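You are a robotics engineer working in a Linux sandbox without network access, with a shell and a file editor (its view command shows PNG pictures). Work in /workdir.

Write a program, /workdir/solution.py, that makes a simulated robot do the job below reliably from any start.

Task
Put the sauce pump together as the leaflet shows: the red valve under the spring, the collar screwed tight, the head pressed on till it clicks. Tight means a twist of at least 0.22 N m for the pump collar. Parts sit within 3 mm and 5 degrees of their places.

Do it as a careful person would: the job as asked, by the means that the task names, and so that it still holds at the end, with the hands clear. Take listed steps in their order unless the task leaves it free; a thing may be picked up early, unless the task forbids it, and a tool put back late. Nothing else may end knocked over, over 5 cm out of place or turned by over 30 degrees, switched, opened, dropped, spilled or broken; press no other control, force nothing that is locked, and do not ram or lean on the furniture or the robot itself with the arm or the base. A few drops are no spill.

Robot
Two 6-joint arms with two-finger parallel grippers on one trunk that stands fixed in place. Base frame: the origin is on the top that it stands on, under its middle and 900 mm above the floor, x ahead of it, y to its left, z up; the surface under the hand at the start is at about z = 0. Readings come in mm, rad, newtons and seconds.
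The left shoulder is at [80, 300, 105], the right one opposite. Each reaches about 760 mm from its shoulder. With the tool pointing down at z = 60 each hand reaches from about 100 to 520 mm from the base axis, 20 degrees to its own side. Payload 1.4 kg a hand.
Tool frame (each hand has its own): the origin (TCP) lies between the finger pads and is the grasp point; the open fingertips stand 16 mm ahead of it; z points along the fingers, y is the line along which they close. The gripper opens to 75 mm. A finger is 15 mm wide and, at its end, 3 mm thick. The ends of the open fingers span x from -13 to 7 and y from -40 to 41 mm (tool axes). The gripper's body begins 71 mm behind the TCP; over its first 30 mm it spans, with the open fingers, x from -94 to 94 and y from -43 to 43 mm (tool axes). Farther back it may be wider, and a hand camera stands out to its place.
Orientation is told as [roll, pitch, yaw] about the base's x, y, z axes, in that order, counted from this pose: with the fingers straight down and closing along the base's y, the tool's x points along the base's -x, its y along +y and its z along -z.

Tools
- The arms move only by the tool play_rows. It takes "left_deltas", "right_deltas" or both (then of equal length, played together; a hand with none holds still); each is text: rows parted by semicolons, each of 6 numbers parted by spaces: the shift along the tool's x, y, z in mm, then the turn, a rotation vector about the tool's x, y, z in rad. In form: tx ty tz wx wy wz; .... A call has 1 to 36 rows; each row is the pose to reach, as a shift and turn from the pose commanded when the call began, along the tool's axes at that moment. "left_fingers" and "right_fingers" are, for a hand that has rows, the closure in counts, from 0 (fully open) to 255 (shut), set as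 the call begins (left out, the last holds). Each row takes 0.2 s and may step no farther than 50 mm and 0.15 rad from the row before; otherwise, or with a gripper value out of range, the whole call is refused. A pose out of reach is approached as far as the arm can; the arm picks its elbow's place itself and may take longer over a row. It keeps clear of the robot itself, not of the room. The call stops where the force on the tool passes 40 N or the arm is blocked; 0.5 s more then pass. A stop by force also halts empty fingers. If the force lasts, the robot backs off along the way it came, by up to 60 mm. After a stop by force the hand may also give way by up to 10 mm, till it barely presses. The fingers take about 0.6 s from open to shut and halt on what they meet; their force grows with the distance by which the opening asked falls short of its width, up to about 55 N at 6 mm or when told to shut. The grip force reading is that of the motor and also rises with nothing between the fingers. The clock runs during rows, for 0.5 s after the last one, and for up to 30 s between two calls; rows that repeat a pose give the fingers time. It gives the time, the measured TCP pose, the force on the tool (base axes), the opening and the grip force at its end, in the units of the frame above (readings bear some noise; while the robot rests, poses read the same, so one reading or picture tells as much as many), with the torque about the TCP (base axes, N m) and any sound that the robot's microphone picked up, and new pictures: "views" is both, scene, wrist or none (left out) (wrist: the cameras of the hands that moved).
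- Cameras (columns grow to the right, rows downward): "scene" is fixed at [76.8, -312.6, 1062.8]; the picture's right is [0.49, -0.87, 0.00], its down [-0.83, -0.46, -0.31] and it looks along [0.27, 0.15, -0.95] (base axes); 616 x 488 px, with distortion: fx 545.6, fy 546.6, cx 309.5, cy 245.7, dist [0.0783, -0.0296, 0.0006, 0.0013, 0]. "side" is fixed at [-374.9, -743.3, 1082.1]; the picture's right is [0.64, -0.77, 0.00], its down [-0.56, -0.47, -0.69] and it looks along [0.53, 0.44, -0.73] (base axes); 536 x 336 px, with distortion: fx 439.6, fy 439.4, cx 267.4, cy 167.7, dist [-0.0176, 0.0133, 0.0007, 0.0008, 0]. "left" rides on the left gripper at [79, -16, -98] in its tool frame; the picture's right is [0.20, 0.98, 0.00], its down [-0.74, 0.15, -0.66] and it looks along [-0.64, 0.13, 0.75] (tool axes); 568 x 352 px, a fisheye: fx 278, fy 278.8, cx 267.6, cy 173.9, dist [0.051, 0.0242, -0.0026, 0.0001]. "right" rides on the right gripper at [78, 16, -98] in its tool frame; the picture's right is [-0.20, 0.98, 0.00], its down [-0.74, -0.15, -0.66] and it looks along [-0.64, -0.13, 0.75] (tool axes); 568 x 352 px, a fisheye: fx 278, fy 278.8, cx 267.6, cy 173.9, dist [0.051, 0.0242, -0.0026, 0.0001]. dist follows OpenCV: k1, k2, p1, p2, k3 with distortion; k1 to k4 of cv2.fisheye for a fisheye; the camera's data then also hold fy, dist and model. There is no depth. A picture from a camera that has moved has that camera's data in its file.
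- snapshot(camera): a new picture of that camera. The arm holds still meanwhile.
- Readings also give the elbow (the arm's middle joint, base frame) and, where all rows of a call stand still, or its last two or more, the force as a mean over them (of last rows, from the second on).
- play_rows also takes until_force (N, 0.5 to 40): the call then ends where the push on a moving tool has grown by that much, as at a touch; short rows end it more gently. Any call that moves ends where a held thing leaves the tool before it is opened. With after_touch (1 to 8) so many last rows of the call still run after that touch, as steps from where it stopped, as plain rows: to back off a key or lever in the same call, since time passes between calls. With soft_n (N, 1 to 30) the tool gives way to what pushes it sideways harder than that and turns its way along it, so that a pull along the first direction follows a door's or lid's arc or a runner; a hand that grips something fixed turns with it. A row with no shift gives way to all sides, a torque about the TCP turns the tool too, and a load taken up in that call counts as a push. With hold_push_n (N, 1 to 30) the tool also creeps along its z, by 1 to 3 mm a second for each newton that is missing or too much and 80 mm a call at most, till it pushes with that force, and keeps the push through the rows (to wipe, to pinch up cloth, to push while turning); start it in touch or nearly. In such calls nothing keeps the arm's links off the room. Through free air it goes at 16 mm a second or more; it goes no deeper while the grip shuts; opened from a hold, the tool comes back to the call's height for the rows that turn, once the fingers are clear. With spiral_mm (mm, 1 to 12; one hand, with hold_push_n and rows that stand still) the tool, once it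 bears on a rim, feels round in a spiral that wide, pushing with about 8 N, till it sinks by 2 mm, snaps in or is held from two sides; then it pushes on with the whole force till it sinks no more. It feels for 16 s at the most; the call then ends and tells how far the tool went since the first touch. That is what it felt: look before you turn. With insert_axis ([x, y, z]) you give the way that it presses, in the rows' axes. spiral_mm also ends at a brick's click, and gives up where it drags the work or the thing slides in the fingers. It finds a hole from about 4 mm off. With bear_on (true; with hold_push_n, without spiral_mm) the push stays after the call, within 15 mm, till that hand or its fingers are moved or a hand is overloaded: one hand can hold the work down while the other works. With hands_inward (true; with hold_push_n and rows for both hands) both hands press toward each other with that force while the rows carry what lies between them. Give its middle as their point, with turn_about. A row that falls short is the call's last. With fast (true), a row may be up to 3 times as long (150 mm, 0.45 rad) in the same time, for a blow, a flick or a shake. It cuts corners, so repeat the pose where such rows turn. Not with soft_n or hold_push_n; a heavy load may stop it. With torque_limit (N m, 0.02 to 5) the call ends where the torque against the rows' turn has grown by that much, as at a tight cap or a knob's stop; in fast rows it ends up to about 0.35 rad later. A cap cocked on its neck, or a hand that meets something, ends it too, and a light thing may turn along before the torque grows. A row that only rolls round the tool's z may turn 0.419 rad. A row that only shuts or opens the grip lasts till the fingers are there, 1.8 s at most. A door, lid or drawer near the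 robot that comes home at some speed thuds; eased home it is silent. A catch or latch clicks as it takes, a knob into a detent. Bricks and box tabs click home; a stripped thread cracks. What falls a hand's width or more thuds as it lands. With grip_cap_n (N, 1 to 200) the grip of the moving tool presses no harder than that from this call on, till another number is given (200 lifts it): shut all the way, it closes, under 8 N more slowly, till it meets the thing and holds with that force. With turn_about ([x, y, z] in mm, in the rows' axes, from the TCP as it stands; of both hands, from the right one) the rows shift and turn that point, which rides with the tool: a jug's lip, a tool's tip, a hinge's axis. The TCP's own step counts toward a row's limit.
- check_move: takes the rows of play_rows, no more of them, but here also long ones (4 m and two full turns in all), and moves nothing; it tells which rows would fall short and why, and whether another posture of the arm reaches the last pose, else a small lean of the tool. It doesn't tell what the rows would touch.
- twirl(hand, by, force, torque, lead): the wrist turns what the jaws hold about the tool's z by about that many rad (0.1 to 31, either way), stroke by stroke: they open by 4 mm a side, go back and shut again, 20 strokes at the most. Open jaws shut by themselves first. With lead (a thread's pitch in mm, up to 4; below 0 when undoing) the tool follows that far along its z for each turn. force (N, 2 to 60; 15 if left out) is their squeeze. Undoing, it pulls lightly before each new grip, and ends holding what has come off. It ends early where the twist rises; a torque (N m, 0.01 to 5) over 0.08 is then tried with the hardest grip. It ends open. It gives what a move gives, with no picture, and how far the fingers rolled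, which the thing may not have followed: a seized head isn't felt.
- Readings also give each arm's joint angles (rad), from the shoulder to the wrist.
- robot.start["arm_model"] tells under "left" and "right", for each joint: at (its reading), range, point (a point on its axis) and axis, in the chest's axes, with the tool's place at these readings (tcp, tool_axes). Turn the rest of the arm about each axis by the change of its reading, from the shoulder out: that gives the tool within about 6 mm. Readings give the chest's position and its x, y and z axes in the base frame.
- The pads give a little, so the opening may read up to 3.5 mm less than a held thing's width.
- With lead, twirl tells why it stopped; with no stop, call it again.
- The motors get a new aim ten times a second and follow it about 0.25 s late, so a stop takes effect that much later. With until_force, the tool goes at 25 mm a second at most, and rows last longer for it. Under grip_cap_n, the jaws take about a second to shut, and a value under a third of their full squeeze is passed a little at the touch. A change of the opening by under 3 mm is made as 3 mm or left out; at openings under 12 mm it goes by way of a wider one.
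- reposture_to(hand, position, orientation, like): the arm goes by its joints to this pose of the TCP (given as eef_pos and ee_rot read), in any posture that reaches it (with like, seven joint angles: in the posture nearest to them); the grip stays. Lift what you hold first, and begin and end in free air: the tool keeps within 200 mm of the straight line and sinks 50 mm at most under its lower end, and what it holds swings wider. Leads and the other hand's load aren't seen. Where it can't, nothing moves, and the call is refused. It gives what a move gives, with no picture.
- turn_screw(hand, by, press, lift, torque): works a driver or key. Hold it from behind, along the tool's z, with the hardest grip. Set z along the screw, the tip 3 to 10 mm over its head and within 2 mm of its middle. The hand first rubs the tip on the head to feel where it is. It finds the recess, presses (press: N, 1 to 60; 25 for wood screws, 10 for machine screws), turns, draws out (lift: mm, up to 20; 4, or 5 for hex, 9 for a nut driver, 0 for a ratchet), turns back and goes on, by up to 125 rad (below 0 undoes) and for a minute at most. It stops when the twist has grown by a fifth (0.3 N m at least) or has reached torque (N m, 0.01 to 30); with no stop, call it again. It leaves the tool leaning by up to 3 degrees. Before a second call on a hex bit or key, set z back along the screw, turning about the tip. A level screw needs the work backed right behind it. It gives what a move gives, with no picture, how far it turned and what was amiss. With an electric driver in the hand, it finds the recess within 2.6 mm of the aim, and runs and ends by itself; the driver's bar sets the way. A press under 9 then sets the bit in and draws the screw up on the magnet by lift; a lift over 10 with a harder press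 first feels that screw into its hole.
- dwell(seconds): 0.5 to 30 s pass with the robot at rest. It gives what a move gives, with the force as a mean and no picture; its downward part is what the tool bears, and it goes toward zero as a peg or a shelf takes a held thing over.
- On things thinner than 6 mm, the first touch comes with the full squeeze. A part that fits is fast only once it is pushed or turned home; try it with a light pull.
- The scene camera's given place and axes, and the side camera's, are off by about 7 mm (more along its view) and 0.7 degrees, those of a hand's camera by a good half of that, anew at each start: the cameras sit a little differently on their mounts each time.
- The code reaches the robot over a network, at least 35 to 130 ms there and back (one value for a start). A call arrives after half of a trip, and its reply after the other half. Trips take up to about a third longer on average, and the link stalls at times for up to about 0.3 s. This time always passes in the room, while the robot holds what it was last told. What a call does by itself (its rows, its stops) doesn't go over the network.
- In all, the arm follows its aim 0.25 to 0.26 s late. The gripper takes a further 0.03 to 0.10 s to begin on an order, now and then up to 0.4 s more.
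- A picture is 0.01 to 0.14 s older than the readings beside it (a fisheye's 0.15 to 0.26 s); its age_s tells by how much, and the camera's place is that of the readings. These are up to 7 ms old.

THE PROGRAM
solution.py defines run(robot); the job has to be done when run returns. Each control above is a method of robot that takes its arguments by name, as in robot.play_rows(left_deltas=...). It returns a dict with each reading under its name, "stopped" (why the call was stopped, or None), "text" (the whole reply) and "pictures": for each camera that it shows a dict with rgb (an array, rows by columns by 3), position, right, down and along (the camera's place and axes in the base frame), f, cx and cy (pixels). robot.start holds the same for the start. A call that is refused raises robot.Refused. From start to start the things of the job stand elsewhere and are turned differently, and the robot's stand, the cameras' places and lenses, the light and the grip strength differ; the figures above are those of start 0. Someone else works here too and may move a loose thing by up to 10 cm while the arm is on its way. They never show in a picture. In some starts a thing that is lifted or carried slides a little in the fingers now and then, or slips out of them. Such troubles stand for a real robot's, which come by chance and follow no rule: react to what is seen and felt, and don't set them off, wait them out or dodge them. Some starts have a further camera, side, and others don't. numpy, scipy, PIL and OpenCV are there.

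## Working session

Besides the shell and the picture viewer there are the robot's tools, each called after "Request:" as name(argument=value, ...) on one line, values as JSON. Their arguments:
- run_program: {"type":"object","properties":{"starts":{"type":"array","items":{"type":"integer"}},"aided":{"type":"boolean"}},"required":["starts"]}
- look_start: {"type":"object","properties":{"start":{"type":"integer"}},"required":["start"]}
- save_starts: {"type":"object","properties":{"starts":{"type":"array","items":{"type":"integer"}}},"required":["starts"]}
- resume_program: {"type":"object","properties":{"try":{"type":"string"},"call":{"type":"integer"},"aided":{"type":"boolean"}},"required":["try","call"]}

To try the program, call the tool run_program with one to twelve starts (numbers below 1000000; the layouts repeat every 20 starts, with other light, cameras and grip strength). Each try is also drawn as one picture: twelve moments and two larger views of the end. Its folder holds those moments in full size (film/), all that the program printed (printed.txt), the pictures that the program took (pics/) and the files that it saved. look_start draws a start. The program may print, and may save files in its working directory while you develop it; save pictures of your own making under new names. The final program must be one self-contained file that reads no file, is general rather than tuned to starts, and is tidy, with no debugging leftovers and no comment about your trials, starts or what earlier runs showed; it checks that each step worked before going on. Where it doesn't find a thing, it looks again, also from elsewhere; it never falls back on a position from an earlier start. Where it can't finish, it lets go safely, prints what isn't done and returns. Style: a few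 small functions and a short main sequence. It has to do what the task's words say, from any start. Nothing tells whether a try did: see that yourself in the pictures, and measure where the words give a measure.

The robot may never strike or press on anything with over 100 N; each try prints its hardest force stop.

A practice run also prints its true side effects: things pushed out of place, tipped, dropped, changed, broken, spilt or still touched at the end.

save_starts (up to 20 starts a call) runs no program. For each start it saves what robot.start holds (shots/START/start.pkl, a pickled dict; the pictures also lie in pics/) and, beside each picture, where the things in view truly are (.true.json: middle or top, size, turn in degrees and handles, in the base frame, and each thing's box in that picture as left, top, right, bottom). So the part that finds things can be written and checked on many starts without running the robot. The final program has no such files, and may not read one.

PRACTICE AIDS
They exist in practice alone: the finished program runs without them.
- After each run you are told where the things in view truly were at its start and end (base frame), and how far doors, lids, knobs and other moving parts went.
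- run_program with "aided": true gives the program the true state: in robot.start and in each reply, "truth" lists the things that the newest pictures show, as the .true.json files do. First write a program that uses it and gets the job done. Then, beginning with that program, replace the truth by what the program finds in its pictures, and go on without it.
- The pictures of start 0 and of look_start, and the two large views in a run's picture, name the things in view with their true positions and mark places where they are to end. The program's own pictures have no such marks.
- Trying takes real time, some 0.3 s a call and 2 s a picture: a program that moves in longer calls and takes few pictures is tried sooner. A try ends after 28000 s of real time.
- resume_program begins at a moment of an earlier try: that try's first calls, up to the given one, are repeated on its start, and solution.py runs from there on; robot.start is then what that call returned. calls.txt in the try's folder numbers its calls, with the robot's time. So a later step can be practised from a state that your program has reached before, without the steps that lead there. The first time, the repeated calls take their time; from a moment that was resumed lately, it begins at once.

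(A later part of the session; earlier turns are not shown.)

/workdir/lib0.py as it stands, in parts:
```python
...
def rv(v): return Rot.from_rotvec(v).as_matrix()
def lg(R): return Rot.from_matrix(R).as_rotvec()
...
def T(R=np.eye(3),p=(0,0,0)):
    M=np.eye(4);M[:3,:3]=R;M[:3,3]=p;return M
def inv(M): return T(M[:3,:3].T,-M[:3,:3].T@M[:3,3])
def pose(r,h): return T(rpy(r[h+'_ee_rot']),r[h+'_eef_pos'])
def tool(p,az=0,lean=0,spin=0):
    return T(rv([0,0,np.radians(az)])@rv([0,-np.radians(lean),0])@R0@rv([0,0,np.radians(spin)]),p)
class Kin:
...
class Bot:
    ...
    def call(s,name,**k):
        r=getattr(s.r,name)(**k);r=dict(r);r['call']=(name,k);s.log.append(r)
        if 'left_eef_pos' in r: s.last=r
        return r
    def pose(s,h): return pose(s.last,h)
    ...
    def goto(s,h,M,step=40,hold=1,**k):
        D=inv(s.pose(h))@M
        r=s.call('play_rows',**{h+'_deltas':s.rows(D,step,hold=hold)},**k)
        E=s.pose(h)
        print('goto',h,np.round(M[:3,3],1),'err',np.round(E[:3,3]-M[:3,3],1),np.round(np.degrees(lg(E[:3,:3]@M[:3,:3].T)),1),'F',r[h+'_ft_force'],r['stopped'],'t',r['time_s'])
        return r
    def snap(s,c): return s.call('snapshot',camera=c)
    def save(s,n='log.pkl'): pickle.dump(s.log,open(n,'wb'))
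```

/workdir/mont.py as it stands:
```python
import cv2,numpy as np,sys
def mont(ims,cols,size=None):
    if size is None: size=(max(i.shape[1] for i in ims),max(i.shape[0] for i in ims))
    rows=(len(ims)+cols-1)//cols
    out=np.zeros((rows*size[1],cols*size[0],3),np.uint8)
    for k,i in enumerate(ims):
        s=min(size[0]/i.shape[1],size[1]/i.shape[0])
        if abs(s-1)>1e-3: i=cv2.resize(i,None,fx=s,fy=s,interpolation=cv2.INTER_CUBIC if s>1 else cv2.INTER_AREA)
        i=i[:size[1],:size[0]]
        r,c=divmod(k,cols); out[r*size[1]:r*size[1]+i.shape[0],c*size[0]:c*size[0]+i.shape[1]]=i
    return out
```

Request:
run_program(starts=[7], aided=true)

```text
start 7: the program ran to its end; ended at 18 s after 16 calls; force stops 0; side effects: none; picture: runs/003_start7/film.png
truly, at the start (base frame, mm): sauce crock middle [323.0, 20.0, 62.0], turned -90.0 degrees; crock lid middle [251.0, 263.0, 25.0], turned 145.0 degrees; pump barrel middle [463.0, 196.0, 60.0], turned -16.0 degrees; foot valve middle [334.0, 129.0, 20.0], turned -157.0 degrees; return spring middle [473.0, -107.0, 35.0], turned -180.0 degrees; pump plunger middle [423.0, -105.0, 60.0], turned -90.0 degrees; portion ring middle [426.0, 66.0, 18.0], turned 39.0 degrees; portion ring middle [336.0, -233.0, 18.0], turned 171.0 degrees; pump collar middle [209.0, -90.0, 22.0], turned 98.0 degrees; pump head middle [254.0, -199.0, 24.0], turned -95.0 degrees; roasted bean jar middle [410.0, 400.0, 50.0], turned -90.0 degrees; sauce pump leaflet middle [610.0, 231.0, 133.0], turned -90.0 degrees; sample pouch middle [320.0, -480.0, 6.0]; cup of grounds middle [370.0, 530.0, 33.0], turned -90.0 degrees; sealer jaw middle [640.0, -401.0, 160.0], turned to -24.0 degrees (shut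 -24.0, open 0.0); print key middle [593.0, -110.0, 79.0], slid to -0.0 (shut 0.0, open 3.0)
truly, at the end (base frame, mm): sauce crock middle [323.0, 20.0, 62.0], turned -90.0 degrees; crock lid middle [251.0, 263.0, 25.0], turned 145.0 degrees; pump barrel middle [463.0, 196.0, 60.0], turned -16.0 degrees; foot valve middle [334.0, 129.0, 20.0], turned -157.0 degrees; return spring middle [473.0, -107.0, 35.0], turned -180.0 degrees; pump plunger middle [423.0, -105.0, 60.0], turned -90.0 degrees; portion ring middle [426.0, 66.0, 18.0], turned 39.0 degrees; portion ring middle [336.0, -233.0, 18.0], turned 171.0 degrees; pump collar middle [209.0, -90.0, 22.0], turned 98.0 degrees; pump head middle [254.0, -199.0, 24.0], turned -95.0 degrees; sample pouch middle [320.0, -480.0, 6.0]; roasted bean jar middle [410.0, 400.0, 50.0], turned -90.0 degrees; sealer jaw middle [640.0, -401.0, 160.0], turned to -24.0 degrees (shut -24.0, open 0.0); print key middle [593.0, -110.0, 79.0], slid to -0.0 (shut 0.0, open 3.0); sauce pump leaflet middle [610.0, 231.0, 133.0], turned -90.0 degrees; sealer timer dial middle [588.0, -545.0, 33.0], turned to 0.0 degrees (shut 0.0, open 100.0)
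truly, parts that move: sealer jaw turns from -24 (shut) to 0 (open) degrees: -24 at the start, -24 to -24 on the way, -24 at the end; print key slides from 0 (shut) to 3 (open) mm: -0 at the start, -0 to -0 on the way, -0 at the end; sealer timer dial turns from 0 (shut) to 100 (open) degrees: 0 at the start, 0 to 0 on the way, 0 at the end
/workdir/runs/003_start7 ['Refused', 'start']
goto left [330. 300. 230.] err [-1.1 -1.3  0.3] [-0.4  0.5  0.2] F [0.9, 1.1, 1.1] None t 1.6
time_s: 1.6
left_eef_pos: [328.9, 298.7, 230.3]
left_ee_rot: [-0.007, -0.428, 0.007]
left_ft_force: [0.9, 1.1, 1.1]
left_torque: [-0.05, -0.01, 0.02]
left_opening: 75.0
left_grasp_force: 0.0
left_joint angles: [0.0, -0.157, 0.0, 1.555, 1.318, 1.566, 0.007]
left_elbow: [39.0, 299.9, 366.1]
right_eef_pos: [399.0, -295.9, 131.8]
right_ee_rot: [0.01, -0.007, -0.007]
right_ft_force: [0.4, 0.7, -0.3]
right_torque: [-0.03, 0.01, -0.02]
right_opening: 75.0
right_grasp_force: 0.0
right_joint angles: [0.005, 0.433, 0.0, 1.269, 1.433, 1.56, 0.012]
right_elbow: [191.0, -299.0, 344.8]
left joints allow a turn about the tool's z of: [2.094, -2.094]
chest position: [-0.1, 0.0, 105.1]
chest axes: [[1.0, 0.0, 0.0], [0.0, 1.0, 0.0], [0.0, 0.0, 1.0]]
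goto left [330. 300. 230.] err [ 0.3 -0.5 -0.3] [-0.3  0.2  0.1] F [1.2, -0.5, 1.1] None t 2.5
taken
dict_keys(['stopped', 'text', 'taken', 'truth', 'pictures', 'call'])
goto left [450. 330. 260.] err [-2.8  0.4  0. ] [0.5 0.2 0.4] F [0.0, -1.2, -1.0] None t 4.2
goto left [450. 330. 260.] err [0.5 0.7 0.4] [ 0.  -0.3  0. ] F [-1.4, -0.1, -2.4] None t 5.1
goto left [450. 130. 260.] err [ 0.8 -1.7  3.7] [-0.2 -1.  -1.5] F [-1.2, 1.4, -2.3] None t 7.1
goto left [450. 130. 260.] err [ 0.1  0.5 -0.1] [ 0.1  0.1 -0.1] F [-1.3, 1.1, -0.7] None t 8.1
goto left [450. 130. 170.] err [-2.5  2.7 -2.9] [1.1 0.5 0.4] F [-1.2, 0.3, -0.9] None t 9.5
goto left [450. 130. 170.] err [ 0.5  0.2 -0.1] [0.1 0.3 0.6] F [-1.5, 1.1, -1.4] None t 10.5
goto left [430. 250. 150.] err [-1.   0.5 -3.2] [-0.6  0.3  0.9] F [2.0, -1.1, 1.4] None t 12.1
goto left [430. 250. 150.] err [ 0.3 -1.5 -0.3] [-0.4 -0.2 -0.3] F [-0.6, -0.7, -1.0] None t 13.0
goto left [420. 340. 170.] err [4.1 1.8 0.9] [-0.  -0.8 -0. ] F [1.3, 0.8, -1.3] None t 14.4
goto left [420. 340. 170.] err [ 0.9 -1.7  1. ] [-0.1 -0.2 -0.6] F [0.7, 0.7, -0.1] None t 15.3
goto left [420. 340. 300.] err [-0.1  0.6  0.3] [ 1.  -0.1 -0.3] F [-1.1, 0.6, -2.1] None t 16.9
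goto left [420. 340. 300.] err [-0.3 -0.7  0.4] [-0.1  0.3  0.2] F [-1.9, 1.0, -1.8] None t 17.9
```

```bash
cd /workdir; ls runs/003_start7 runs/003_start7/pics; cat runs/003_start7/calls.txt | cut -c1-150; python3 -c "
from mont import *
import pickle
L=pickle.load(open('runs/003_start7/log.pkl','rb'))
ims=[r['pictures']['left']['rgb'][::-1,::-1,::-1].copy() for r in L[1:] if 'left' in r.get('pictures',{})]
cv2.imwrite('v/a.png',mont(ims[:6],2,(994,616)))
"
```

```text
runs/003_start7:
calls.txt
film
film.png
log.pkl
pics
printed.txt
solution.py

runs/003_start7/pics:
000_left.json
000_left.png
000_right.json
000_right.png
000_scene.json
000_scene.png
000_side.json
000_side.png
003_left.json
003_left.png
005_left.json
005_left.png
008_left.json
008_left.png
010_left.json
010_left.png
013_left.json
013_left.png
015_left.json
015_left.png
018_left.json
018_left.png
019_scene.json
019_scene.png
1 1.6 s play_rows
2 2.5 s play_rows
3 2.6 s snapshot
4 4.2 s play_rows
5 5.1 s play_rows
6 7.1 s play_rows
7 8.1 s play_rows
8 9.5 s play_rows
9 10.5 s play_rows
10 12.1 s play_rows
11 13.0 s play_rows
12 14.4 s play_rows
13 15.3 s play_rows
14 16.9 s play_rows
15 17.9 s play_rows
16 17.9 s snapshot
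```

View /workdir/v/a.png

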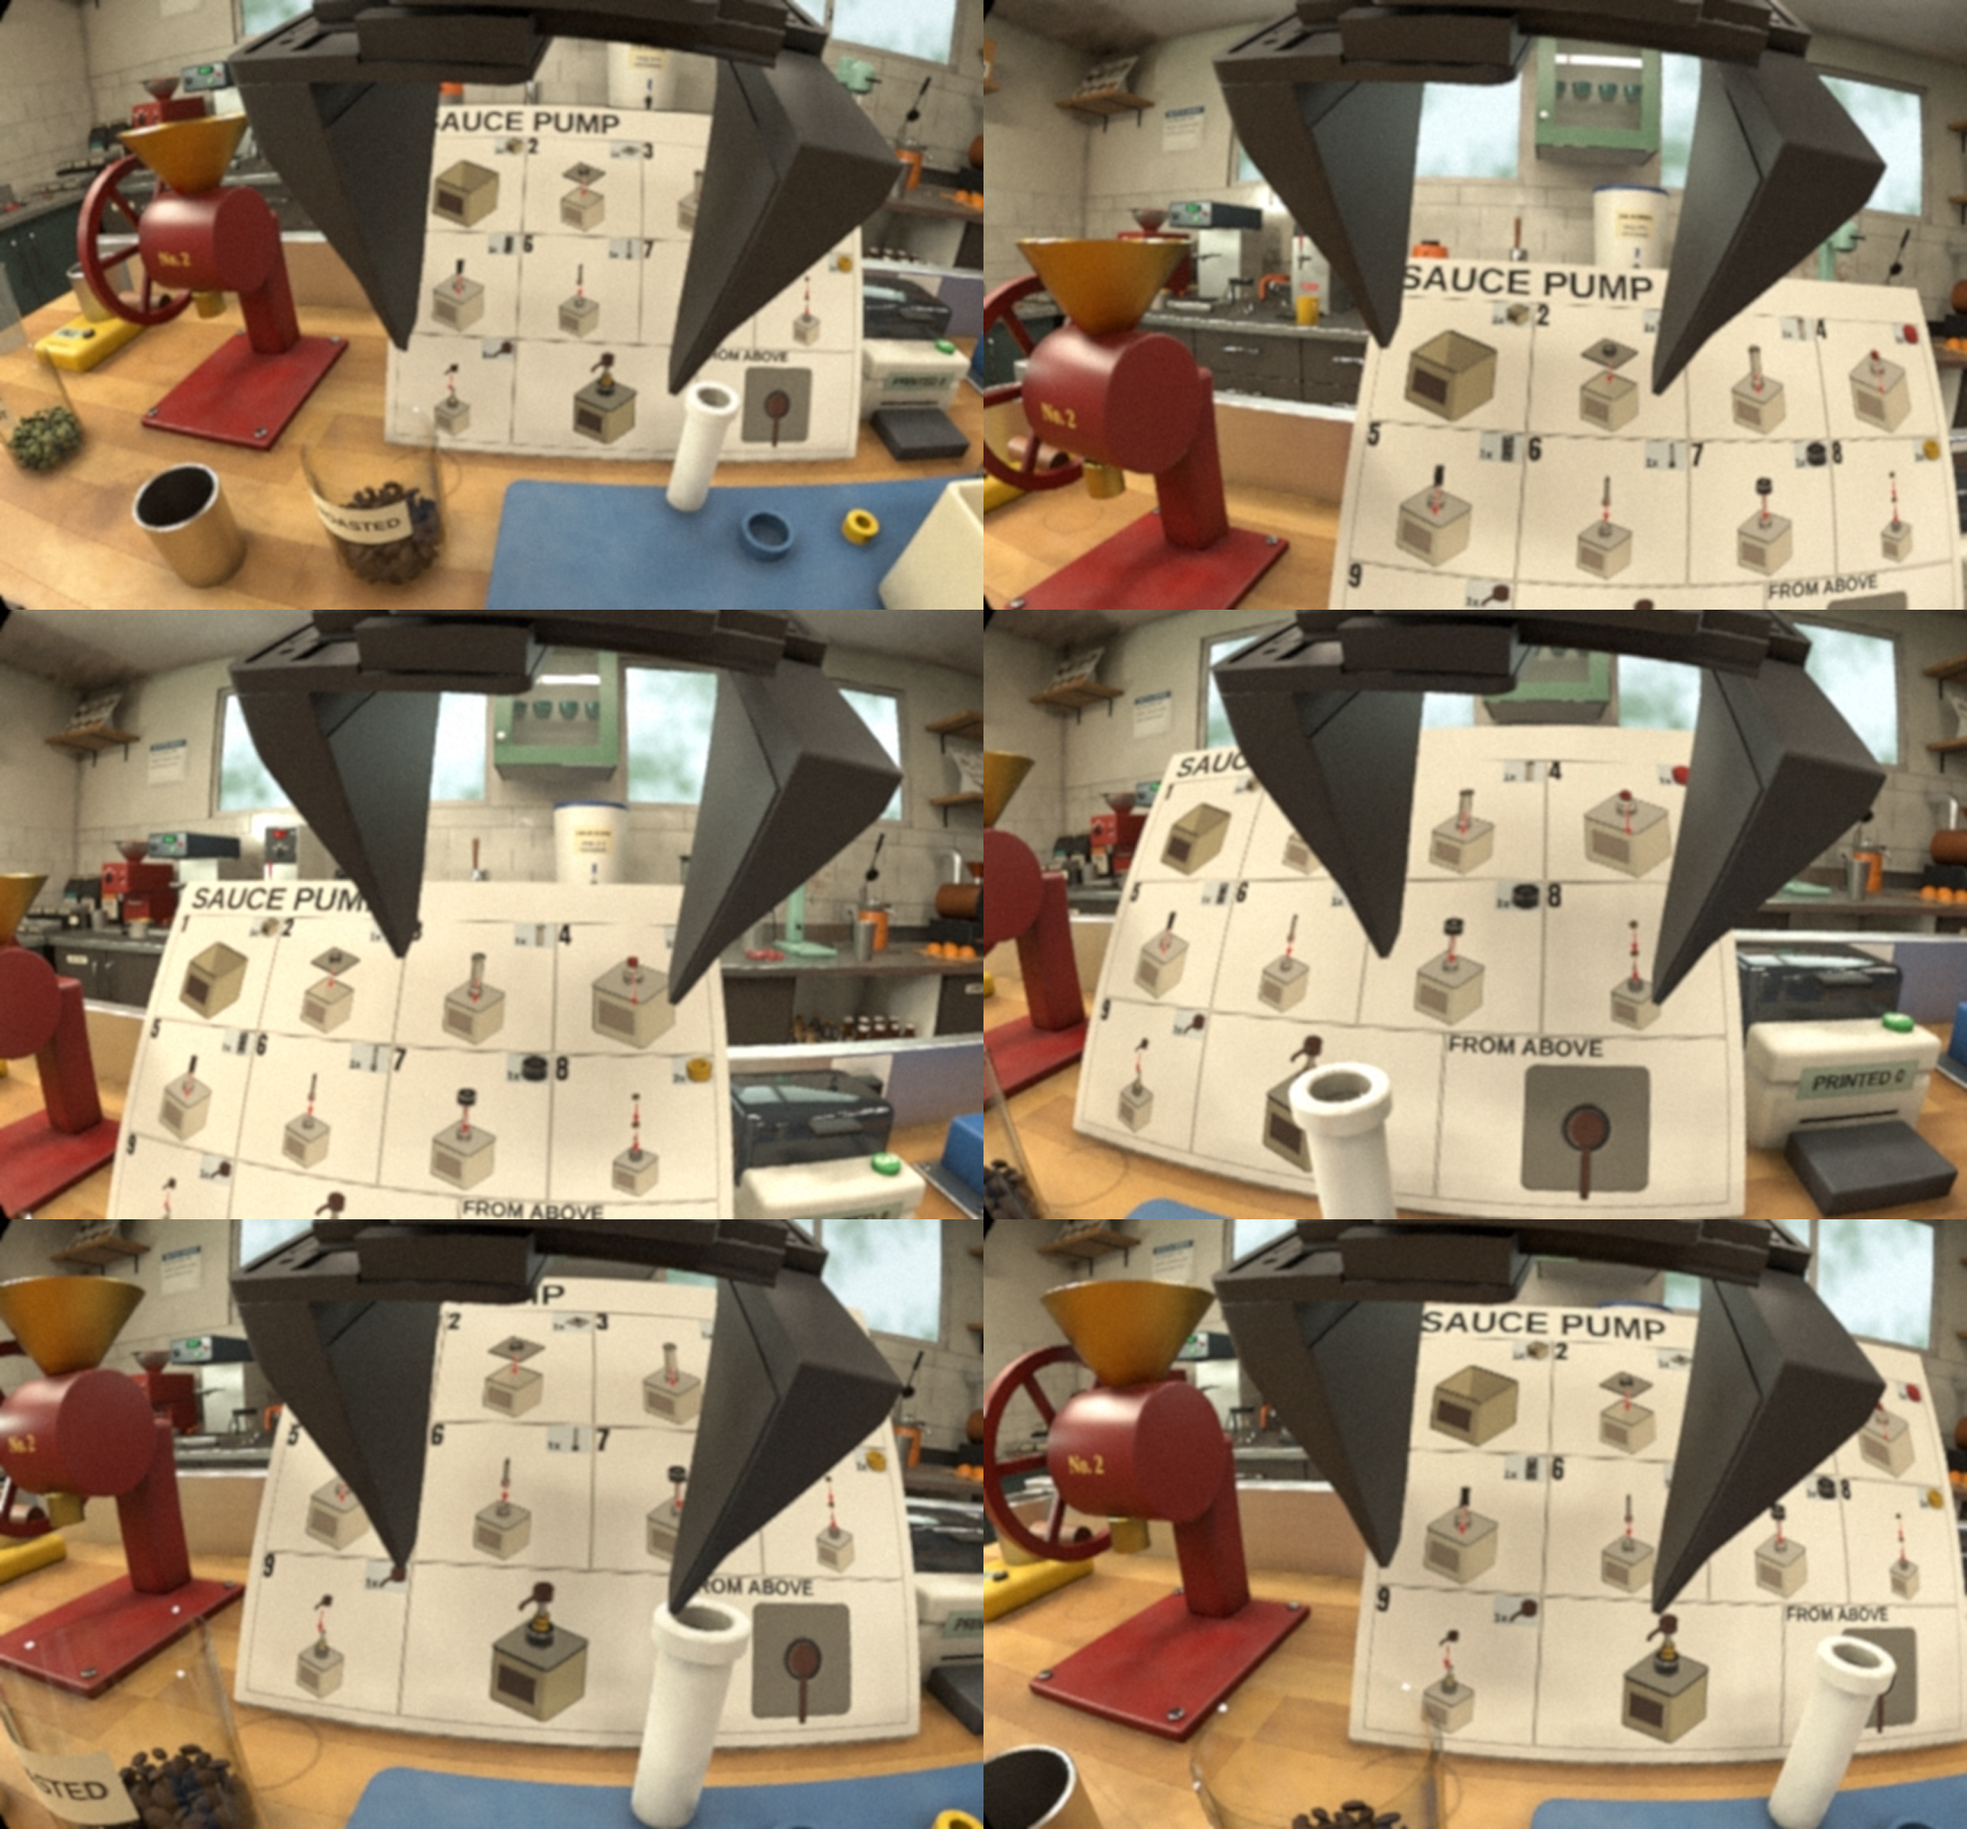

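```bash
cd /workdir; cat > solution.py <<'E'
import sys,os
sys.path.insert(0,'/workdir')
from lib0 import *
def run(robot):
    b=Bot(robot)
    try:
        th=robot.start['truth']
        if isinstance(th,dict): print(th.keys())
        th=th['things'] if isinstance(th,dict) else th
        P=[t for t in th if t['name'].startswith(('pump b','pump c','pump h','pump p','foot','return','portion','crock','sauce c'))]
        for h,sy in (('left',300),('right',-300)):
            b.goto(h,tool([330,sy,230],0,25))
        b.snap('scene')
        for t in P:
            c=np.array(t['centre']);h,sy=('left',300) if c[1]>-20 else ('right',-300)
            az=np.degrees(np.arctan2(c[1]-sy,c[0]-60));d=np.array([np.cos(np.radians(az)),np.sin(np.radians(az)),0])
            top=t['foot_top_z'][1]
            hi=tool(np.r_[(c-20*d)[:2],230],az,25)
            b.goto(h,hi)
            z=max(top+35,145 if t['name'] in('sauce crock','crock lid') else 0)
            b.goto(h,tool(np.r_[(c+10*d)[:2],z],az,0),hold=3,views='wrist');b.log[-1]['tag']=t['name']
            b.goto(h,hi)
            b.goto(h,tool([330,sy,230],0,25))
    finally: b.save()
E
```

```text
(no output)
```

Request:
run_program(starts=[12,2], aided=true)

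```text
start 12: the program ran to its end; ended at 71 s after 43 calls; force stops 0; side effects: none; picture: runs/004_start12/film.png
truly, at the start (base frame, mm): sauce crock middle [191.0, -205.0, 60.0], turned 85.0 degrees; crock lid middle [275.0, 108.0, 25.0], turned -22.0 degrees; pump barrel middle [321.0, -33.0, 60.0], turned 81.0 degrees; foot valve middle [496.0, 134.0, 8.0], turned -56.0 degrees; return spring middle [500.0, -31.0, 9.0], turned -96.0 degrees; pump plunger middle [410.0, -195.0, 60.0], turned -90.0 degrees; portion ring middle [302.0, -232.0, 18.0], turned 13.0 degrees; portion ring middle [313.0, -284.0, 18.0], turned 144.0 degrees; pump collar middle [353.0, -96.0, 25.0], turned 11.0 degrees; pump head middle [444.0, -321.0, 24.0], turned 34.0 degrees; roasted bean jar middle [410.0, 300.0, 50.0], turned -90.0 degrees; cup of grounds middle [370.0, 430.0, 33.0], turned -90.0 degrees; print key middle [593.0, -210.0, 79.0], slid to -0.0 (shut 0.0, open 3.0); probe thermometer middle [249.0, 393.0, 9.0], turned -100.0 degrees; sauce pump leaflet middle [636.0, 173.0, 133.0], turned -83.0 degrees; pump drying board middle [335.0, -70.0, 14.0], turned -90.0 degrees
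truly, at the end (base frame, mm): sauce crock middle [191.0, -205.0, 60.0], turned 85.0 degrees; crock lid middle [275.0, 108.0, 25.0], turned -22.0 degrees; pump barrel middle [321.0, -33.0, 60.0], turned 81.0 degrees; foot valve middle [496.0, 134.0, 8.0], turned -56.0 degrees; return spring middle [500.0, -31.0, 9.0], turned -96.0 degrees; pump plunger middle [410.0, -195.0, 60.0], turned -90.0 degrees; portion ring middle [302.0, -232.0, 18.0], turned 13.0 degrees; portion ring middle [313.0, -284.0, 18.0], turned 144.0 degrees; pump collar middle [353.0, -96.0, 25.0], turned 11.0 degrees; pump head middle [444.0, -321.0, 24.0], turned 34.0 degrees; roasted bean jar middle [410.0, 300.0, 50.0], turned -90.0 degrees; cup of grounds middle [370.0, 430.0, 33.0], turned -90.0 degrees; probe thermometer middle [249.0, 393.0, 9.0], turned -100.0 degrees; print key middle [593.0, -210.0, 79.0], slid to -0.0 (shut 0.0, open 3.0); pump drying board middle [335.0, -70.0, 14.0], turned -90.0 degrees; sauce pump leaflet middle [636.0, 173.0, 133.0], turned -83.0 degrees
truly, parts that move: print key slides from 0 (shut) to 3 (open) mm: -0 at the start, -0 to -0 on the way, -0 at the end; sealer jaw turns from -24 (shut) to 0 (open) degrees: -24 at the start, -24 to -24 on the way, -24 at the end; label printer cover turns from 0 (shut) to 95 (open) degrees: -0 at the start, -0 to -0 on the way, -0 at the end
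5 0.5 0.1] F [1.3, -0.8, 2.0] None t 32.3
goto right [482.9 -41.4 230. ] err [-24.5 -43.    4.9] [ 1.6 -2.  -5.9] F [-2.4, -1.9, -1.8] None t 34.3
goto right [508.5 -25.8  57. ] err [-52.9 -58.4 156.4] [ 11.3 -20.4  -5.3] F [-0.1, 0.4, 1.0] None t 35.0
goto right [482.9 -41.4 230. ] err [-25.4 -40.1 -16. ] [-0.6  1.1 -5. ] F [-3.2, -1.2, -1.1] None t 35.9
goto right [ 330. -300.  230.] err [ 5.7 -2.2 -0.3] [-0.3 -0.3 -0.2] F [1.1, 0.3, 0.5] None t 38.1
goto right [ 390.8 -200.7  230. ] err [-6.3  2.5 -0.6] [0.  0.2 1.1] F [-2.0, -0.9, -2.4] None t 39.5
goto right [ 419.6 -192.1  142. ] err [-0.9 -1.3 10. ] [ 1.2 -4.   0.1] F [-2.3, -1.5, -1.4] None t 40.8
goto right [ 390.8 -200.7  230. ] err [-2.6 -1.3 -2.6] [-0.4  1.9  0.2] F [0.0, 0.3, 1.9] None t 42.4
goto right [ 330. -300.  230.] err [-0.4  2.3  0.5] [ 0.3 -0.4 -0.5] F [1.2, -0.2, 0.6] None t 43.8
goto right [ 282.7 -237.4  230. ] err [3.7 1.8 1.7] [ 0.5 -0.9  0.1] F [0.8, 0.1, 1.4] None t 45.2
goto right [ 311.6 -229.3   59. ] err [-5.2 -2.5 -0.2] [-0.3  0.6 -0.3] F [-1.5, 0.3, 0.4] None t 47.3
goto right [ 282.7 -237.4  230. ] err [ 2.   0.6 -2.6] [ 0.3 -0.6  0.2] F [-0.3, -0.3, -0.6] None t 49.1
goto right [ 330. -300.  230.] err [-4.1 -1.7  0. ] [-0.3  0.7  0.1] F [-1.1, 0.1, -1.5] None t 50.5
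goto right [ 293.  -285.3  230. ] err [ 5.  -0.   1.6] [-0.2 -0.7  0.4] F [1.5, -0.6, 0.6] None t 51.5
goto right [ 323.  -283.4   59. ] err [-4.2 -0.8  1.3] [-0.2  0.4  0.3] F [-0.9, 0.2, 0.6] None t 53.6
goto right [ 293.  -285.3  230. ] err [ 2.5  0.2 -3.8] [ 0.  -0.4 -0. ] F [-0.7, -0.5, -0.7] None t 55.4
goto right [ 330. -300.  230.] err [-3.6 -0.8  0.8] [ 0.   0.5 -0.3] F [-0.3, -0.4, 0.1] None t 56.4
goto right [ 336.6 -107.4  230. ] err [ 3.  -0.4  1.2] [ 0.3  0.1 -0.9] F [-1.0, -0.3, -2.0] None t 58.4
goto right [361.2 -90.3  73. ] err [-1.3 -0.5  0.9] [-0.3 -0.3  0. ] F [-1.2, 0.3, -0.6] None t 60.5
goto right [ 336.6 -107.4  230. ] err [ 4.2  1.7 -2.5] [ 0.2 -0.2 -0. ] F [-0.2, 0.2, -0.9] None t 62.1
goto right [ 330. -300.  230.] err [ 3.3 -1.3  1.7] [-0.4  0.  -0.1] F [0.8, -0.1, 0.8] None t 64.2
goto right [ 424.  -319.9  230. ] err [-2.8 -0.5 -0.5] [-0.1  0.   0.2] F [-2.7, 0.6, -1.9] None t 65.8
goto right [ 454.  -321.5   72. ] err [-0.1  2.2  1.4] [ 0.2 -0.2  0.6] F [-2.6, 0.2, -0.1] None t 67.9
goto right [ 424.  -319.9  230. ] err [ 2.8 -1.  -2.3] [0.1 0.3 0.2] F [0.5, 0.0, -1.8] None t 69.5
goto right [ 330. -300.  230.] err [-1.5  2.8  1.2] [0.4 0.1 0.2] F [1.6, 0.0, 1.4] None t 70.9

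start 2: the program ran to its end; ended at 77 s after 43 calls; force stops 0; side effects: none; picture: runs/004_start2/film.png
truly, at the start (base frame, mm): sauce crock middle [236.0, 4.0, 62.0], turned -17.0 degrees; crock lid middle [217.0, 285.0, 25.0], turned -119.0 degrees; pump barrel middle [343.0, 290.0, 60.0], turned 28.0 degrees; foot valve middle [413.0, 249.0, 20.0], turned 77.0 degrees; return spring middle [433.0, -102.0, 35.0], turned -26.0 degrees; pump plunger middle [387.0, -110.0, 60.0], turned -90.0 degrees; portion ring middle [344.0, -66.0, 18.0], turned 148.0 degrees; portion ring middle [456.0, 117.0, 12.0], turned -89.0 degrees; pump collar middle [223.0, -131.0, 25.0], turned 99.0 degrees; pump head middle [415.0, -4.0, 24.0], turned -142.0 degrees; roasted bean jar middle [410.0, 400.0, 50.0], turned -90.0 degrees; sauce pump leaflet middle [605.0, 282.0, 133.0], turned -87.0 degrees; sample pouch middle [320.0, -480.0, 6.0]; cup of grounds middle [370.0, 530.0, 33.0], turned -90.0 degrees; sealer jaw middle [640.0, -401.0, 160.0], turned to -24.0 degrees (shut -24.0, open 0.0); print key middle [593.0, -110.0, 79.0], slid to -0.0 (shut 0.0, open 3.0)
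truly, at the end (base frame, mm): sauce crock middle [236.0, 4.0, 62.0], turned -17.0 degrees; crock lid middle [217.0, 285.0, 25.0], turned -119.0 degrees; pump barrel middle [343.0, 290.0, 60.0], turned 28.0 degrees; foot valve middle [413.0, 249.0, 20.0], turned 77.0 degrees; return spring middle [433.0, -102.0, 35.0], turned -26.0 degrees; pump plunger middle [387.0, -110.0, 60.0], turned -91.0 degrees; portion ring middle [344.0, -66.0, 18.0], turned 148.0 degrees; portion ring middle [456.0, 117.0, 12.0], turned -89.0 degrees; pump collar middle [223.0, -131.0, 25.0], turned 99.0 degrees; pump head middle [415.0, -4.0, 24.0], turned -142.0 degrees; roasted bean jar middle [410.0, 400.0, 50.0], turned -90.0 degrees; sample pouch middle [320.0, -480.0, 6.0]; sauce pump leaflet middle [605.0, 282.0, 133.0], turned -87.0 degrees; cup of grounds middle [370.0, 530.0, 33.0], turned -90.0 degrees; sealer jaw middle [640.0, -401.0, 160.0], turned to -24.0 degrees (shut -24.0, open 0.0); probe thermometer middle [249.0, 493.0, 9.0], turned -100.0 degrees
truly, parts that move: sealer jaw turns from -24 (shut) to 0 (open) degrees: -24 at the start, -24 to -24 on the way, -24 at the end; print key slides from 0 (shut) to 3 (open) mm: -0 at the start, -0 to -0 on the way, -0 at the end; label printer cover turns from 0 (shut) to 95 (open) degrees: -0 at the start, -0 to -0 on the way, -0 at the end
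ft [330. 300. 230.] err [-1.3  1.5  0.5] [0.1 0.  0.3] F [0.8, -1.0, 0.5] None t 31.9
goto right [ 415.3 -111.4  230. ] err [3.2 1.3 2.6] [ 0.1 -1.4 -0.6] F [-2.5, -1.5, -1.8] None t 34.0
goto right [441.8 -97.3  93. ] err [ 1.1 -0.2 19.3] [ 2.6 -5.5  0.2] F [-3.4, -1.1, -1.7] None t 35.4
goto right [ 415.3 -111.4  230. ] err [-7.  -3.8 -1.6] [-1.6  3.2  0.2] F [2.3, 1.4, 0.7] None t 37.1
goto right [ 330. -300.  230.] err [ 3.4 -0.4 -0.6] [ 0.2  0.  -0.3] F [1.1, -0.1, 1.1] None t 39.1
goto right [ 369.7 -120.   230. ] err [-1.5  2.2  3.5] [ 0.8 -1.2  0. ] F [-2.5, -0.2, -1.9] None t 40.9
goto right [ 395.6 -105.   142. ] err [-2.4 -2.2 19.8] [ 4.  -6.2  0.3] F [-3.4, -0.7, -2.4] None t 42.4
goto right [ 369.7 -120.   230. ] err [-5.1 -2.3 -1.6] [-1.3  1.9  0.4] F [1.8, 1.0, 1.9] None t 43.8
goto right [ 330. -300.  230.] err [-0.6 -0.1 -0.1] [-0.2 -0.2 -0.6] F [0.5, 0.4, 0.3] None t 45.7
goto right [328.6 -78.7 230. ] err [-0.3 -0.9  2.6] [ 0.4 -0.9 -0. ] F [-1.0, -1.0, -2.2] None t 47.7
goto right [351.7 -59.6  59. ] err [ 0.3  1.1 -0.5] [0.2 0.3 0.4] F [-1.6, -2.2, -1.3] None t 50.0
goto right [328.6 -78.7 230. ] err [1.6 3.2 0.4] [-0.  -0.5  0.3] F [1.0, 1.2, 1.2] None t 51.8
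goto right [ 330. -300.  230.] err [ 0.8 -3.6  0.6] [-0.5  0.1 -0.7] F [2.3, 0.7, 1.2] None t 53.9
goto left [437.8 125.4 230. ] err [0.9 1.2 1.9] [-0.1 -0.3  0.6] F [-3.2, 1.2, -1.7] None t 55.9
goto left [465.1 112.8  64. ] err [-4.   0.4 -2.9] [ 0.2 -0.3 -0.3] F [-2.6, 1.1, -0.9] None t 58.1
goto left [437.8 125.4 230. ] err [ 3.7 -0.9  1.2] [ 0.2  0.5 -0.1] F [-1.2, -0.2, -0.5] None t 60.0
goto left [330. 300. 230.] err [-1.2  2.8  0.9] [-0.1  0.4  0.2] F [1.1, -0.5, 0.3] None t 62.0
goto right [ 209.1 -145.4  230. ] err [-3.4  1.2  2.8] [0.7 0.  0.7] F [1.0, 0.9, 0.2] None t 64.3
goto right [ 229.9 -123.8   73. ] err [-4.8 -4.5  0.3] [-0.4  0.9  0. ] F [-0.4, -2.0, 3.2] None t 66.5
goto right [ 209.1 -145.4  230. ] err [ 4.3  2.1 -1.9] [ 0.1 -0.8 -0.5] F [0.1, -0.9, -2.1] None t 68.2
goto right [ 330. -300.  230.] err [-6.2  1.5 -2.2] [0.1 0.7 0.8] F [-1.7, -0.3, -1.6] None t 70.4
goto left [399.8   9.  230. ] err [-0.1 -2.6  1.7] [-0.7 -1.   0.3] F [-2.3, 1.4, -1.5] None t 72.9
goto left [422.6 -10.5  72. ] err [-22.2  16.7 136.9] [-14.5 -17.    0.2] F [-0.2, 0.3, -0.7] None t 73.9
goto left [399.8   9.  230. ] err [-2.1  3.1 -4.9] [ 0.5  0.3 -0.3] F [1.7, -2.4, 1.4] None t 75.0
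goto left [330. 300. 230.] err [ 4.4 -4.9  4.3] [-0.1 -0.2  0.2] F [1.4, -0.6, 1.6] None t 77.4
```

```bash
cd /workdir; cat >> lib0.py <<'E'
def project(cam,P):
    P=np.asarray(P,float);Rm=np.array([cam['right'],cam['down'],cam['along']]);X=(P-cam['position'])@Rm.T
    d=cam['dist']
    if cam['model']=='fisheye':
        r=np.hypot(X[...,0],X[...,1])+1e-9;t=np.arctan2(r,X[...,2]);t2=t*t
        s=t*(1+t2*(d[0]+t2*(d[1]+t2*(d[2]+t2*d[3]))))/r;x,y=X[...,0]*s,X[...,1]*s
    else:
        a,b=X[...,0]/X[...,2],X[...,1]/X[...,2];r=a*a+b*b;k=1+r*(d[0]+r*(d[1]+r*d[4]))
        x=a*k+2*d[2]*a*b+d[3]*(r+2*a*a);y=b*k+d[2]*(r+2*b*b)+2*d[3]*a*b
    return np.stack([cam['f']*x+cam['cx'],cam['fy']*y+cam['cy']],-1)
E
python3 -c "
from mont import *
from lib0 import *
ims=[]
for s in (12,2):
    L=pickle.load(open(f'runs/004_start{s}/log.pkl','rb'))
    for r in L:
        if 'tag' in r:
            c=list(r['pictures'].values())[0]
            t=[t for t in L[0]['truth'] if t['name']==r['tag']]
            h='left' if 'left' in r['pictures'] else 'right'
            t=min(t,key=lambda t:np.linalg.norm(np.array(t['centre'])-r[h+'_eef_pos']))
            u=project(c,t['centre']);im=c['rgb'][:,:,::-1].copy()
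            w=150 if r['tag'] in('sauce crock','crock lid') else 66
            cv2.circle(im,tuple(int(x) for x in u),1,(0,255,0),-1)
            cr=cv2.getRectSubPix(im,(2*w,2*w),(float(u[0]),float(u[1])))
            ims.append(cr[::-1,::-1].copy())
cv2.imwrite('v/a.png',mont(ims,5,(380,380)))
"
```

```text
(no output)
```

View /workdir/v/a.png

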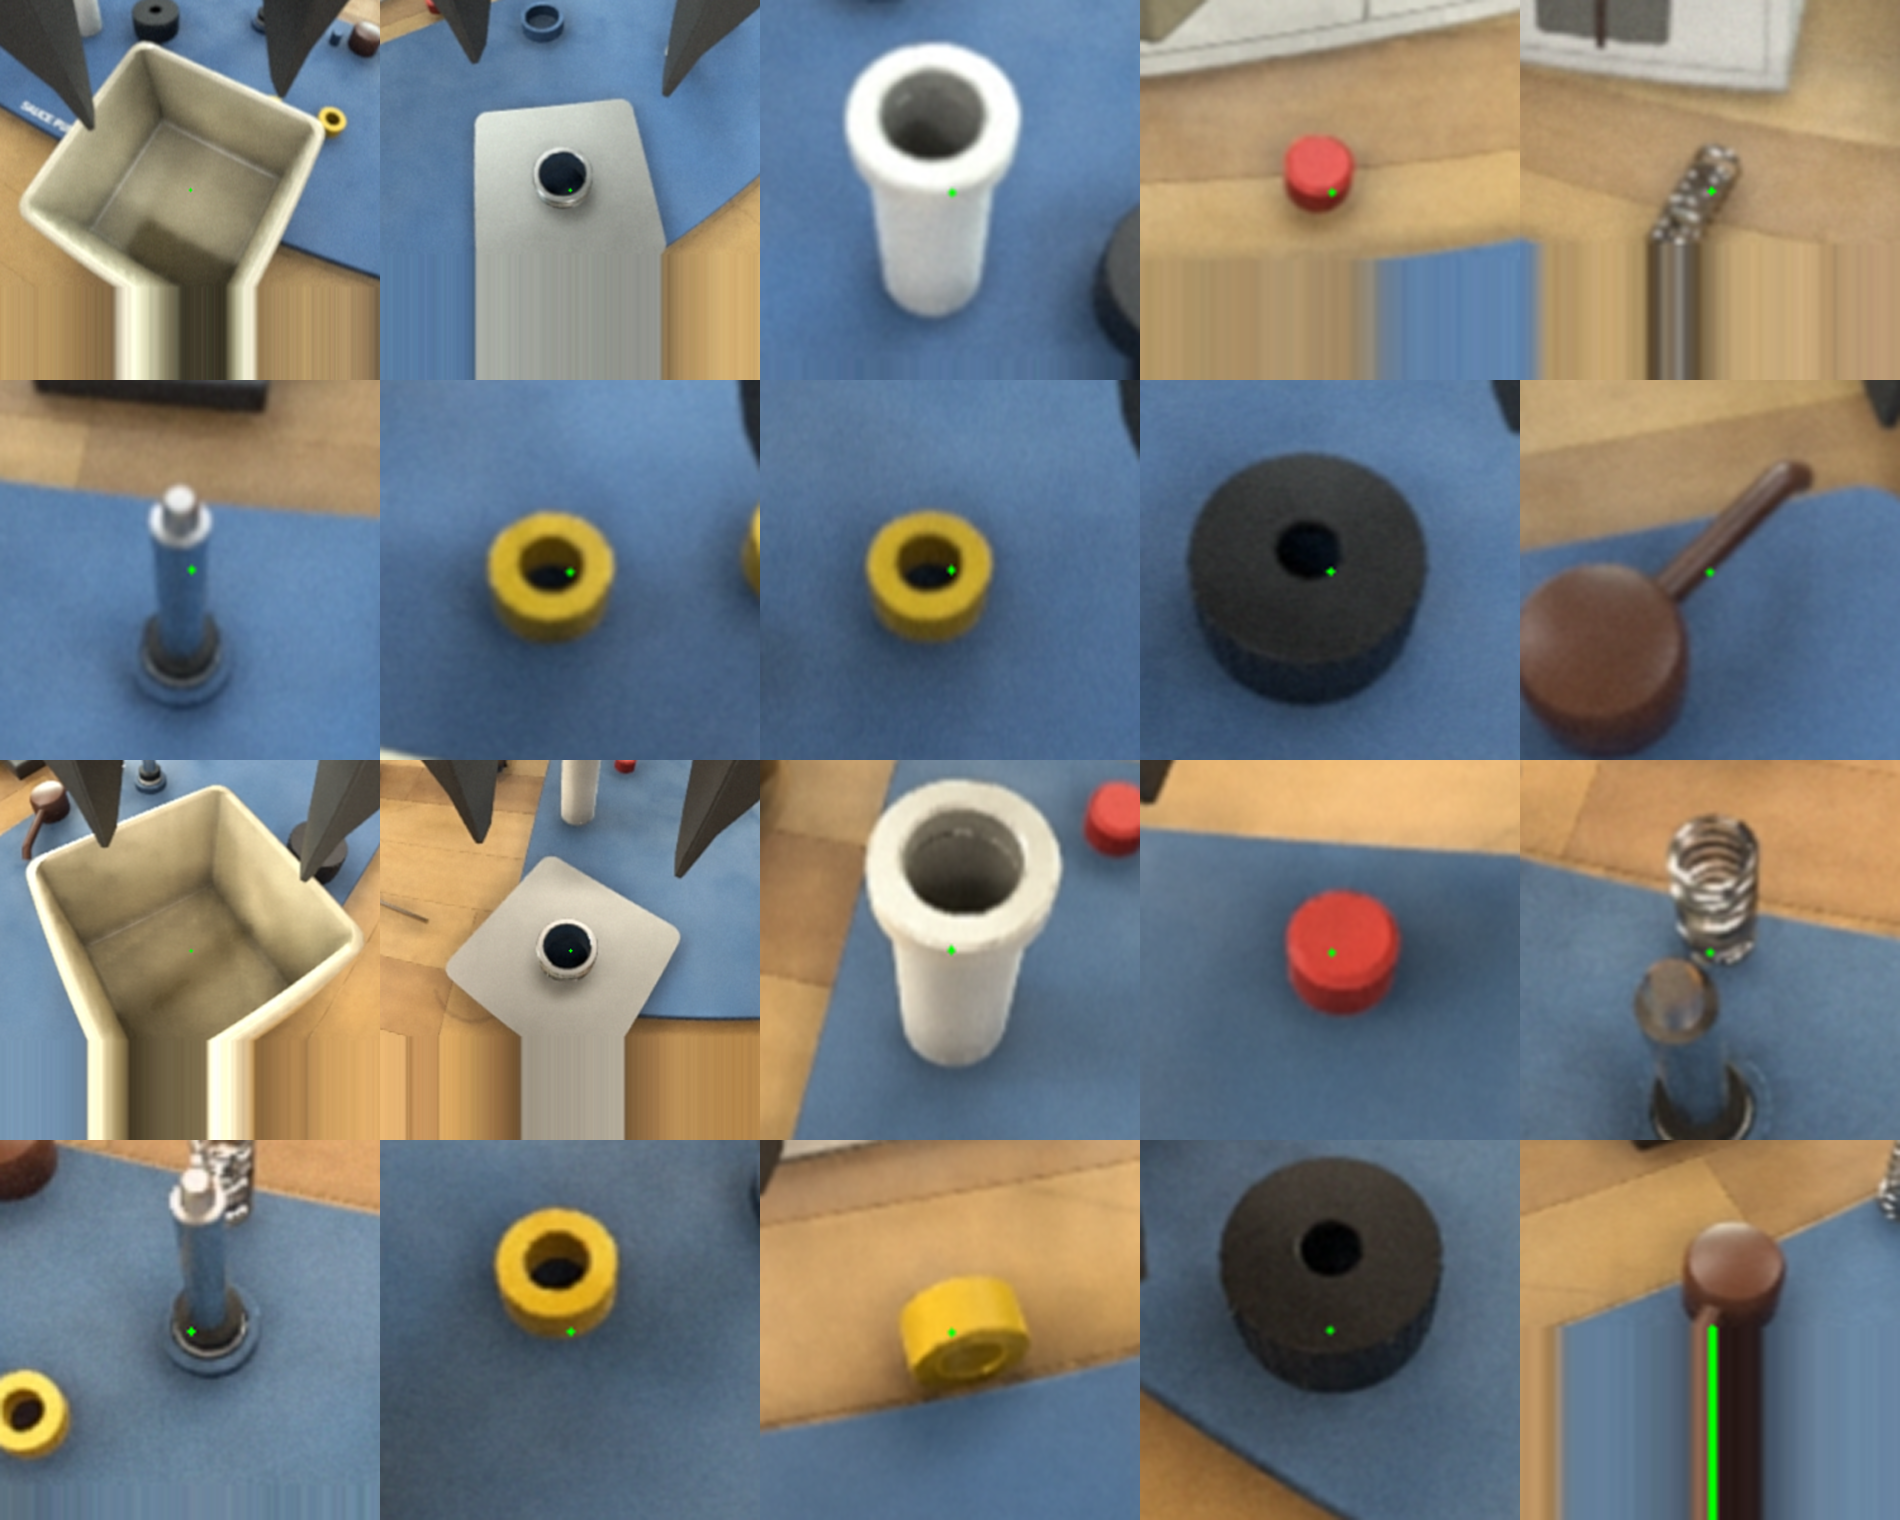

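```bash
cd /workdir; cat >> lib0.py <<'E'
LO=np.array([-2.58,-1.5359,0.035,-1.5359,0.035,-2.059]);HI=np.array([2.58,2.059,3.054,1.5359,3.106,2.059])
def side(h): return 1 if h=='left' else -1
def fk(h,q,frames=False):
    s=side(h)
    a=T(rv([0,0,-s*q[0]]),[60,300*s,105])
    b=a@T(rv([0,q[1],0]),[20,0,0])
    c=b@T(rv([0,q[2],0]),[0,0,264])
    d=c@T(rv([0,q[3],0]),[-60,0,245])
    e=d@T(rv([-s*(q[4]-np.pi/2),0,0]),[0,0,73.7])
    f=e@T(rv([0,0,-s*q[5]]))@T(np.eye(3),[44,0,167])
    return [a,b,c,d,e,f] if frames else f
def joints(r,h): return np.array(r[h+'_joint angles'])[[0,1,3,4,5,6]]
E
python3 -c "
from lib0 import *
for s in (12,2):
  L=pickle.load(open(f'runs/004_start{s}/log.pkl','rb'))
  for h in ('left','right'):
    k=Kin(L[0],h)
    E=[];E2=[]
    for r in L:
        if 'time_s' not in r: continue
        P=pose(r,h);F=k.fk(r[h+'_joint angles']);G=fk(h,joints(r,h))
        E.append(np.r_[F[:3,3]-P[:3,3],np.degrees(lg(F[:3,:3].T@P[:3,:3]))])
        D=inv(G)@P
        E2.append(np.r_[D[:3,3],np.degrees(lg(D[:3,:3]))])
    print(np.round(np.abs(E).max(0),2),np.round(np.mean(E2,0),2),np.round(np.std(E2,0),2))
"; ls -la --time-style=full-iso runs/004_start12 runs/004_start2 | cut -c30-
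```

```text
[0.35 0.36 0.68 0.1  0.1  0.17] [-0.08 -0.1  -0.54  0.01  0.01 -0.02] [0.16 0.19 0.23 0.04 0.05 0.06]
[0.45 0.53 0.57 0.13 0.15 0.12] [-0.04  0.09 -0.45 -0.01 -0.01 -0.  ] [0.22 0.25 0.25 0.05 0.06 0.05]
[0.49 0.56 0.74 0.1  0.15 0.1 ] [-0.04  0.02 -0.38  0.01  0.01  0.  ] [0.21 0.18 0.25 0.04 0.06 0.05]
[0.44 0.63 0.67 0.13 0.16 0.11] [ 0.05  0.02 -0.45  0.01  0.02 -0.  ] [0.17 0.18 0.21 0.04 0.07 0.03]


096 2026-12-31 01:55:41.657531275 +0000 .
096 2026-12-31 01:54:09.769527400 +0000 ..
844 1970-01-01 00:00:00.000000000 +0000 calls.txt
096 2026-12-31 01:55:41.645531275 +0000 film
036 1970-01-01 00:00:00.000000000 +0000 film.png
436 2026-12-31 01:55:34.753530984 +0000 log.pkl
096 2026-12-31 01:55:31.739483420 +0000 pics
237 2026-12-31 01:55:34.749467513 +0000 printed.txt
105 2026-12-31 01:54:09.777582506 +0000 solution.py



096 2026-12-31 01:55:58.761531997 +0000 .
096 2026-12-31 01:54:09.769527400 +0000 ..
844 1970-01-01 00:00:00.000000000 +0000 calls.txt
096 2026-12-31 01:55:58.749531996 +0000 film
798 1970-01-01 00:00:00.000000000 +0000 film.png
523 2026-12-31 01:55:40.593531230 +0000 log.pkl
096 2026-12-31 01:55:37.670587022 +0000 pics
166 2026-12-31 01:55:40.587863179 +0000 printed.txt
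105 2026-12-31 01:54:08.557466064 +0000 solution.py
```

```bash
cd /workdir; sed -i 's/\[44,0,167\]/[44,0,166.5]/' lib0.py; cat >> lib0.py <<'E'
def ik(h,M):
    s=side(h);R,p=M[:3,:3],M[:3,3]
    W=p-R@[44,0,166.5]-[60,300*s,105]
    az=np.arctan2(W[1],W[0]);A=rv([0,0,-az])@R
    al=-np.arcsin(A[1,2]);ph=np.arctan2(A[0,2],A[2,2])%(2*np.pi)
    be=np.arctan2(A[1,0],A[1,1])
    x=np.hypot(W[0],W[1])-20-73.7*np.sin(ph);z=W[2]-73.7*np.cos(ph)
    L1,L2,dl=264,np.hypot(60,245),np.arctan2(-60,245)
    c=(x*x+z*z-L1*L1-L2*L2)/(2*L1*L2)
    if abs(c)>1: return None
    e=np.arccos(c);q1=np.arctan2(x,z)-np.arctan2(L2*np.sin(e),L1+L2*c)
    return np.array([-s*az,q1,e-dl,ph-q1-e+dl,np.pi/2-s*al,-s*be])
def margin(h,M):
    q=ik(h,M)
    return -9 if q is None else min((q-LO).min(),(HI-q).min())
def txt(Ds): return ';'.join(' '.join('%.4f'%x for x in np.r_[D[:3,3],lg(D[:3,:3])]) for D in Ds)
def jpath(h,q0,q1,step=40,turn=.12):
    n=1
    while True:
        P=[fk(h,q0+(q1-q0)*k/n) for k in range(n+1)]
        if all(np.linalg.norm(a[:3,3]-b[:3,3])<step and np.linalg.norm(lg(a[:3,:3].T@b[:3,:3]))<turn for a,b in zip(P,P[1:])): return P
        n+=1
def jgo(b,h,M,hold=1,**k):
    P=jpath(h,joints(b.last,h),ik(h,M));P=P+[P[-1]]*hold
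    while len(P)>1:
        r=b.call('play_rows',**{h+'_deltas':txt([inv(P[0])@X for X in P[1:37]])},**(k if len(P)<=37 else {}));P=P[36:]
    return r
def park(h): return tool([60,side(h)*560,240],side(h)*90,25)
E
cat > solution.py <<'E'
import sys,os
sys.path.insert(0,'/workdir')
from lib0 import *
def run(robot):
    b=Bot(robot)
    try:
        th=robot.start['truth'];rng=np.random.default_rng(1)
        lid=np.array([t['centre'] for t in th if t['name']=='crock lid'][0])
        crock=np.array([t['centre'] for t in th if t['name']=='sauce crock'][0])
        for h in ('left','right'):
            p=b.pose(h)[:3,3];az=np.degrees(np.arctan2(p[1]-300*side(h),p[0]-60))
            jgo(b,h,tool([60+280*np.cos(np.radians(az)),300*side(h)+280*np.sin(np.radians(az)),240],az,25));jgo(b,h,park(h))
        b.snap('scene')
        if 'side' in robot.start['pictures']: b.snap('side')
        for h in ('left','right'):
            n=0
            while n<22:
                p=np.array([rng.uniform(200,450),rng.uniform(crock[1]-250,crock[1]+250),rng.uniform(165,260)])
                az=np.degrees(np.arctan2(p[1]-300*side(h),p[0]-60))
                if side(h)*az>5 or side(h)*az<-70 or side(h)*p[1]<-150: continue
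                M=tool(p,az+rng.uniform(-35,35),rng.uniform(0,45),rng.uniform(-15,15))
                if margin(h,M)<.04: continue
                cp=(M@[79,0,-98,1])[:3];d=M[:3,:3]@[-.45,0,.9];hit=cp-d*cp[2]/d[2]
                if not(200<hit[0]<520 and abs(hit[1]-crock[1])<280): continue
                if min(X[2,3] for X in jpath(h,joints(b.last,h),ik(h,M)))<160: continue
                jgo(b,h,M,hold=2,views='wrist');n+=1
            jgo(b,h,tool([300,side(h)*200,250],-side(h)*20,25));jgo(b,h,park(h))
    finally: b.save()
E
python3 -c "
from lib0 import *
rng=np.random.default_rng(0)
for h in('left','right'):
  for i in range(3):
    q=np.array([0,.4,1.3,1.0,1.57,0])+rng.uniform(-.5,.5,6);print(np.abs(ik(h,fk(h,q))-q).max())
  print(ik(h,park(h)))
"
```

```text
3.219646771412954e-15
8.881784197001252e-16
4.440892098500626e-16
[-1.57079633 -0.18212721  1.53453076  1.35285679  1.57079633 -0.        ]
1.1102230246251565e-16
1.1102230246251565e-16
2.220446049250313e-16
[-1.57079633 -0.18212721  1.53453076  1.35285679  1.57079633  0.        ]
```

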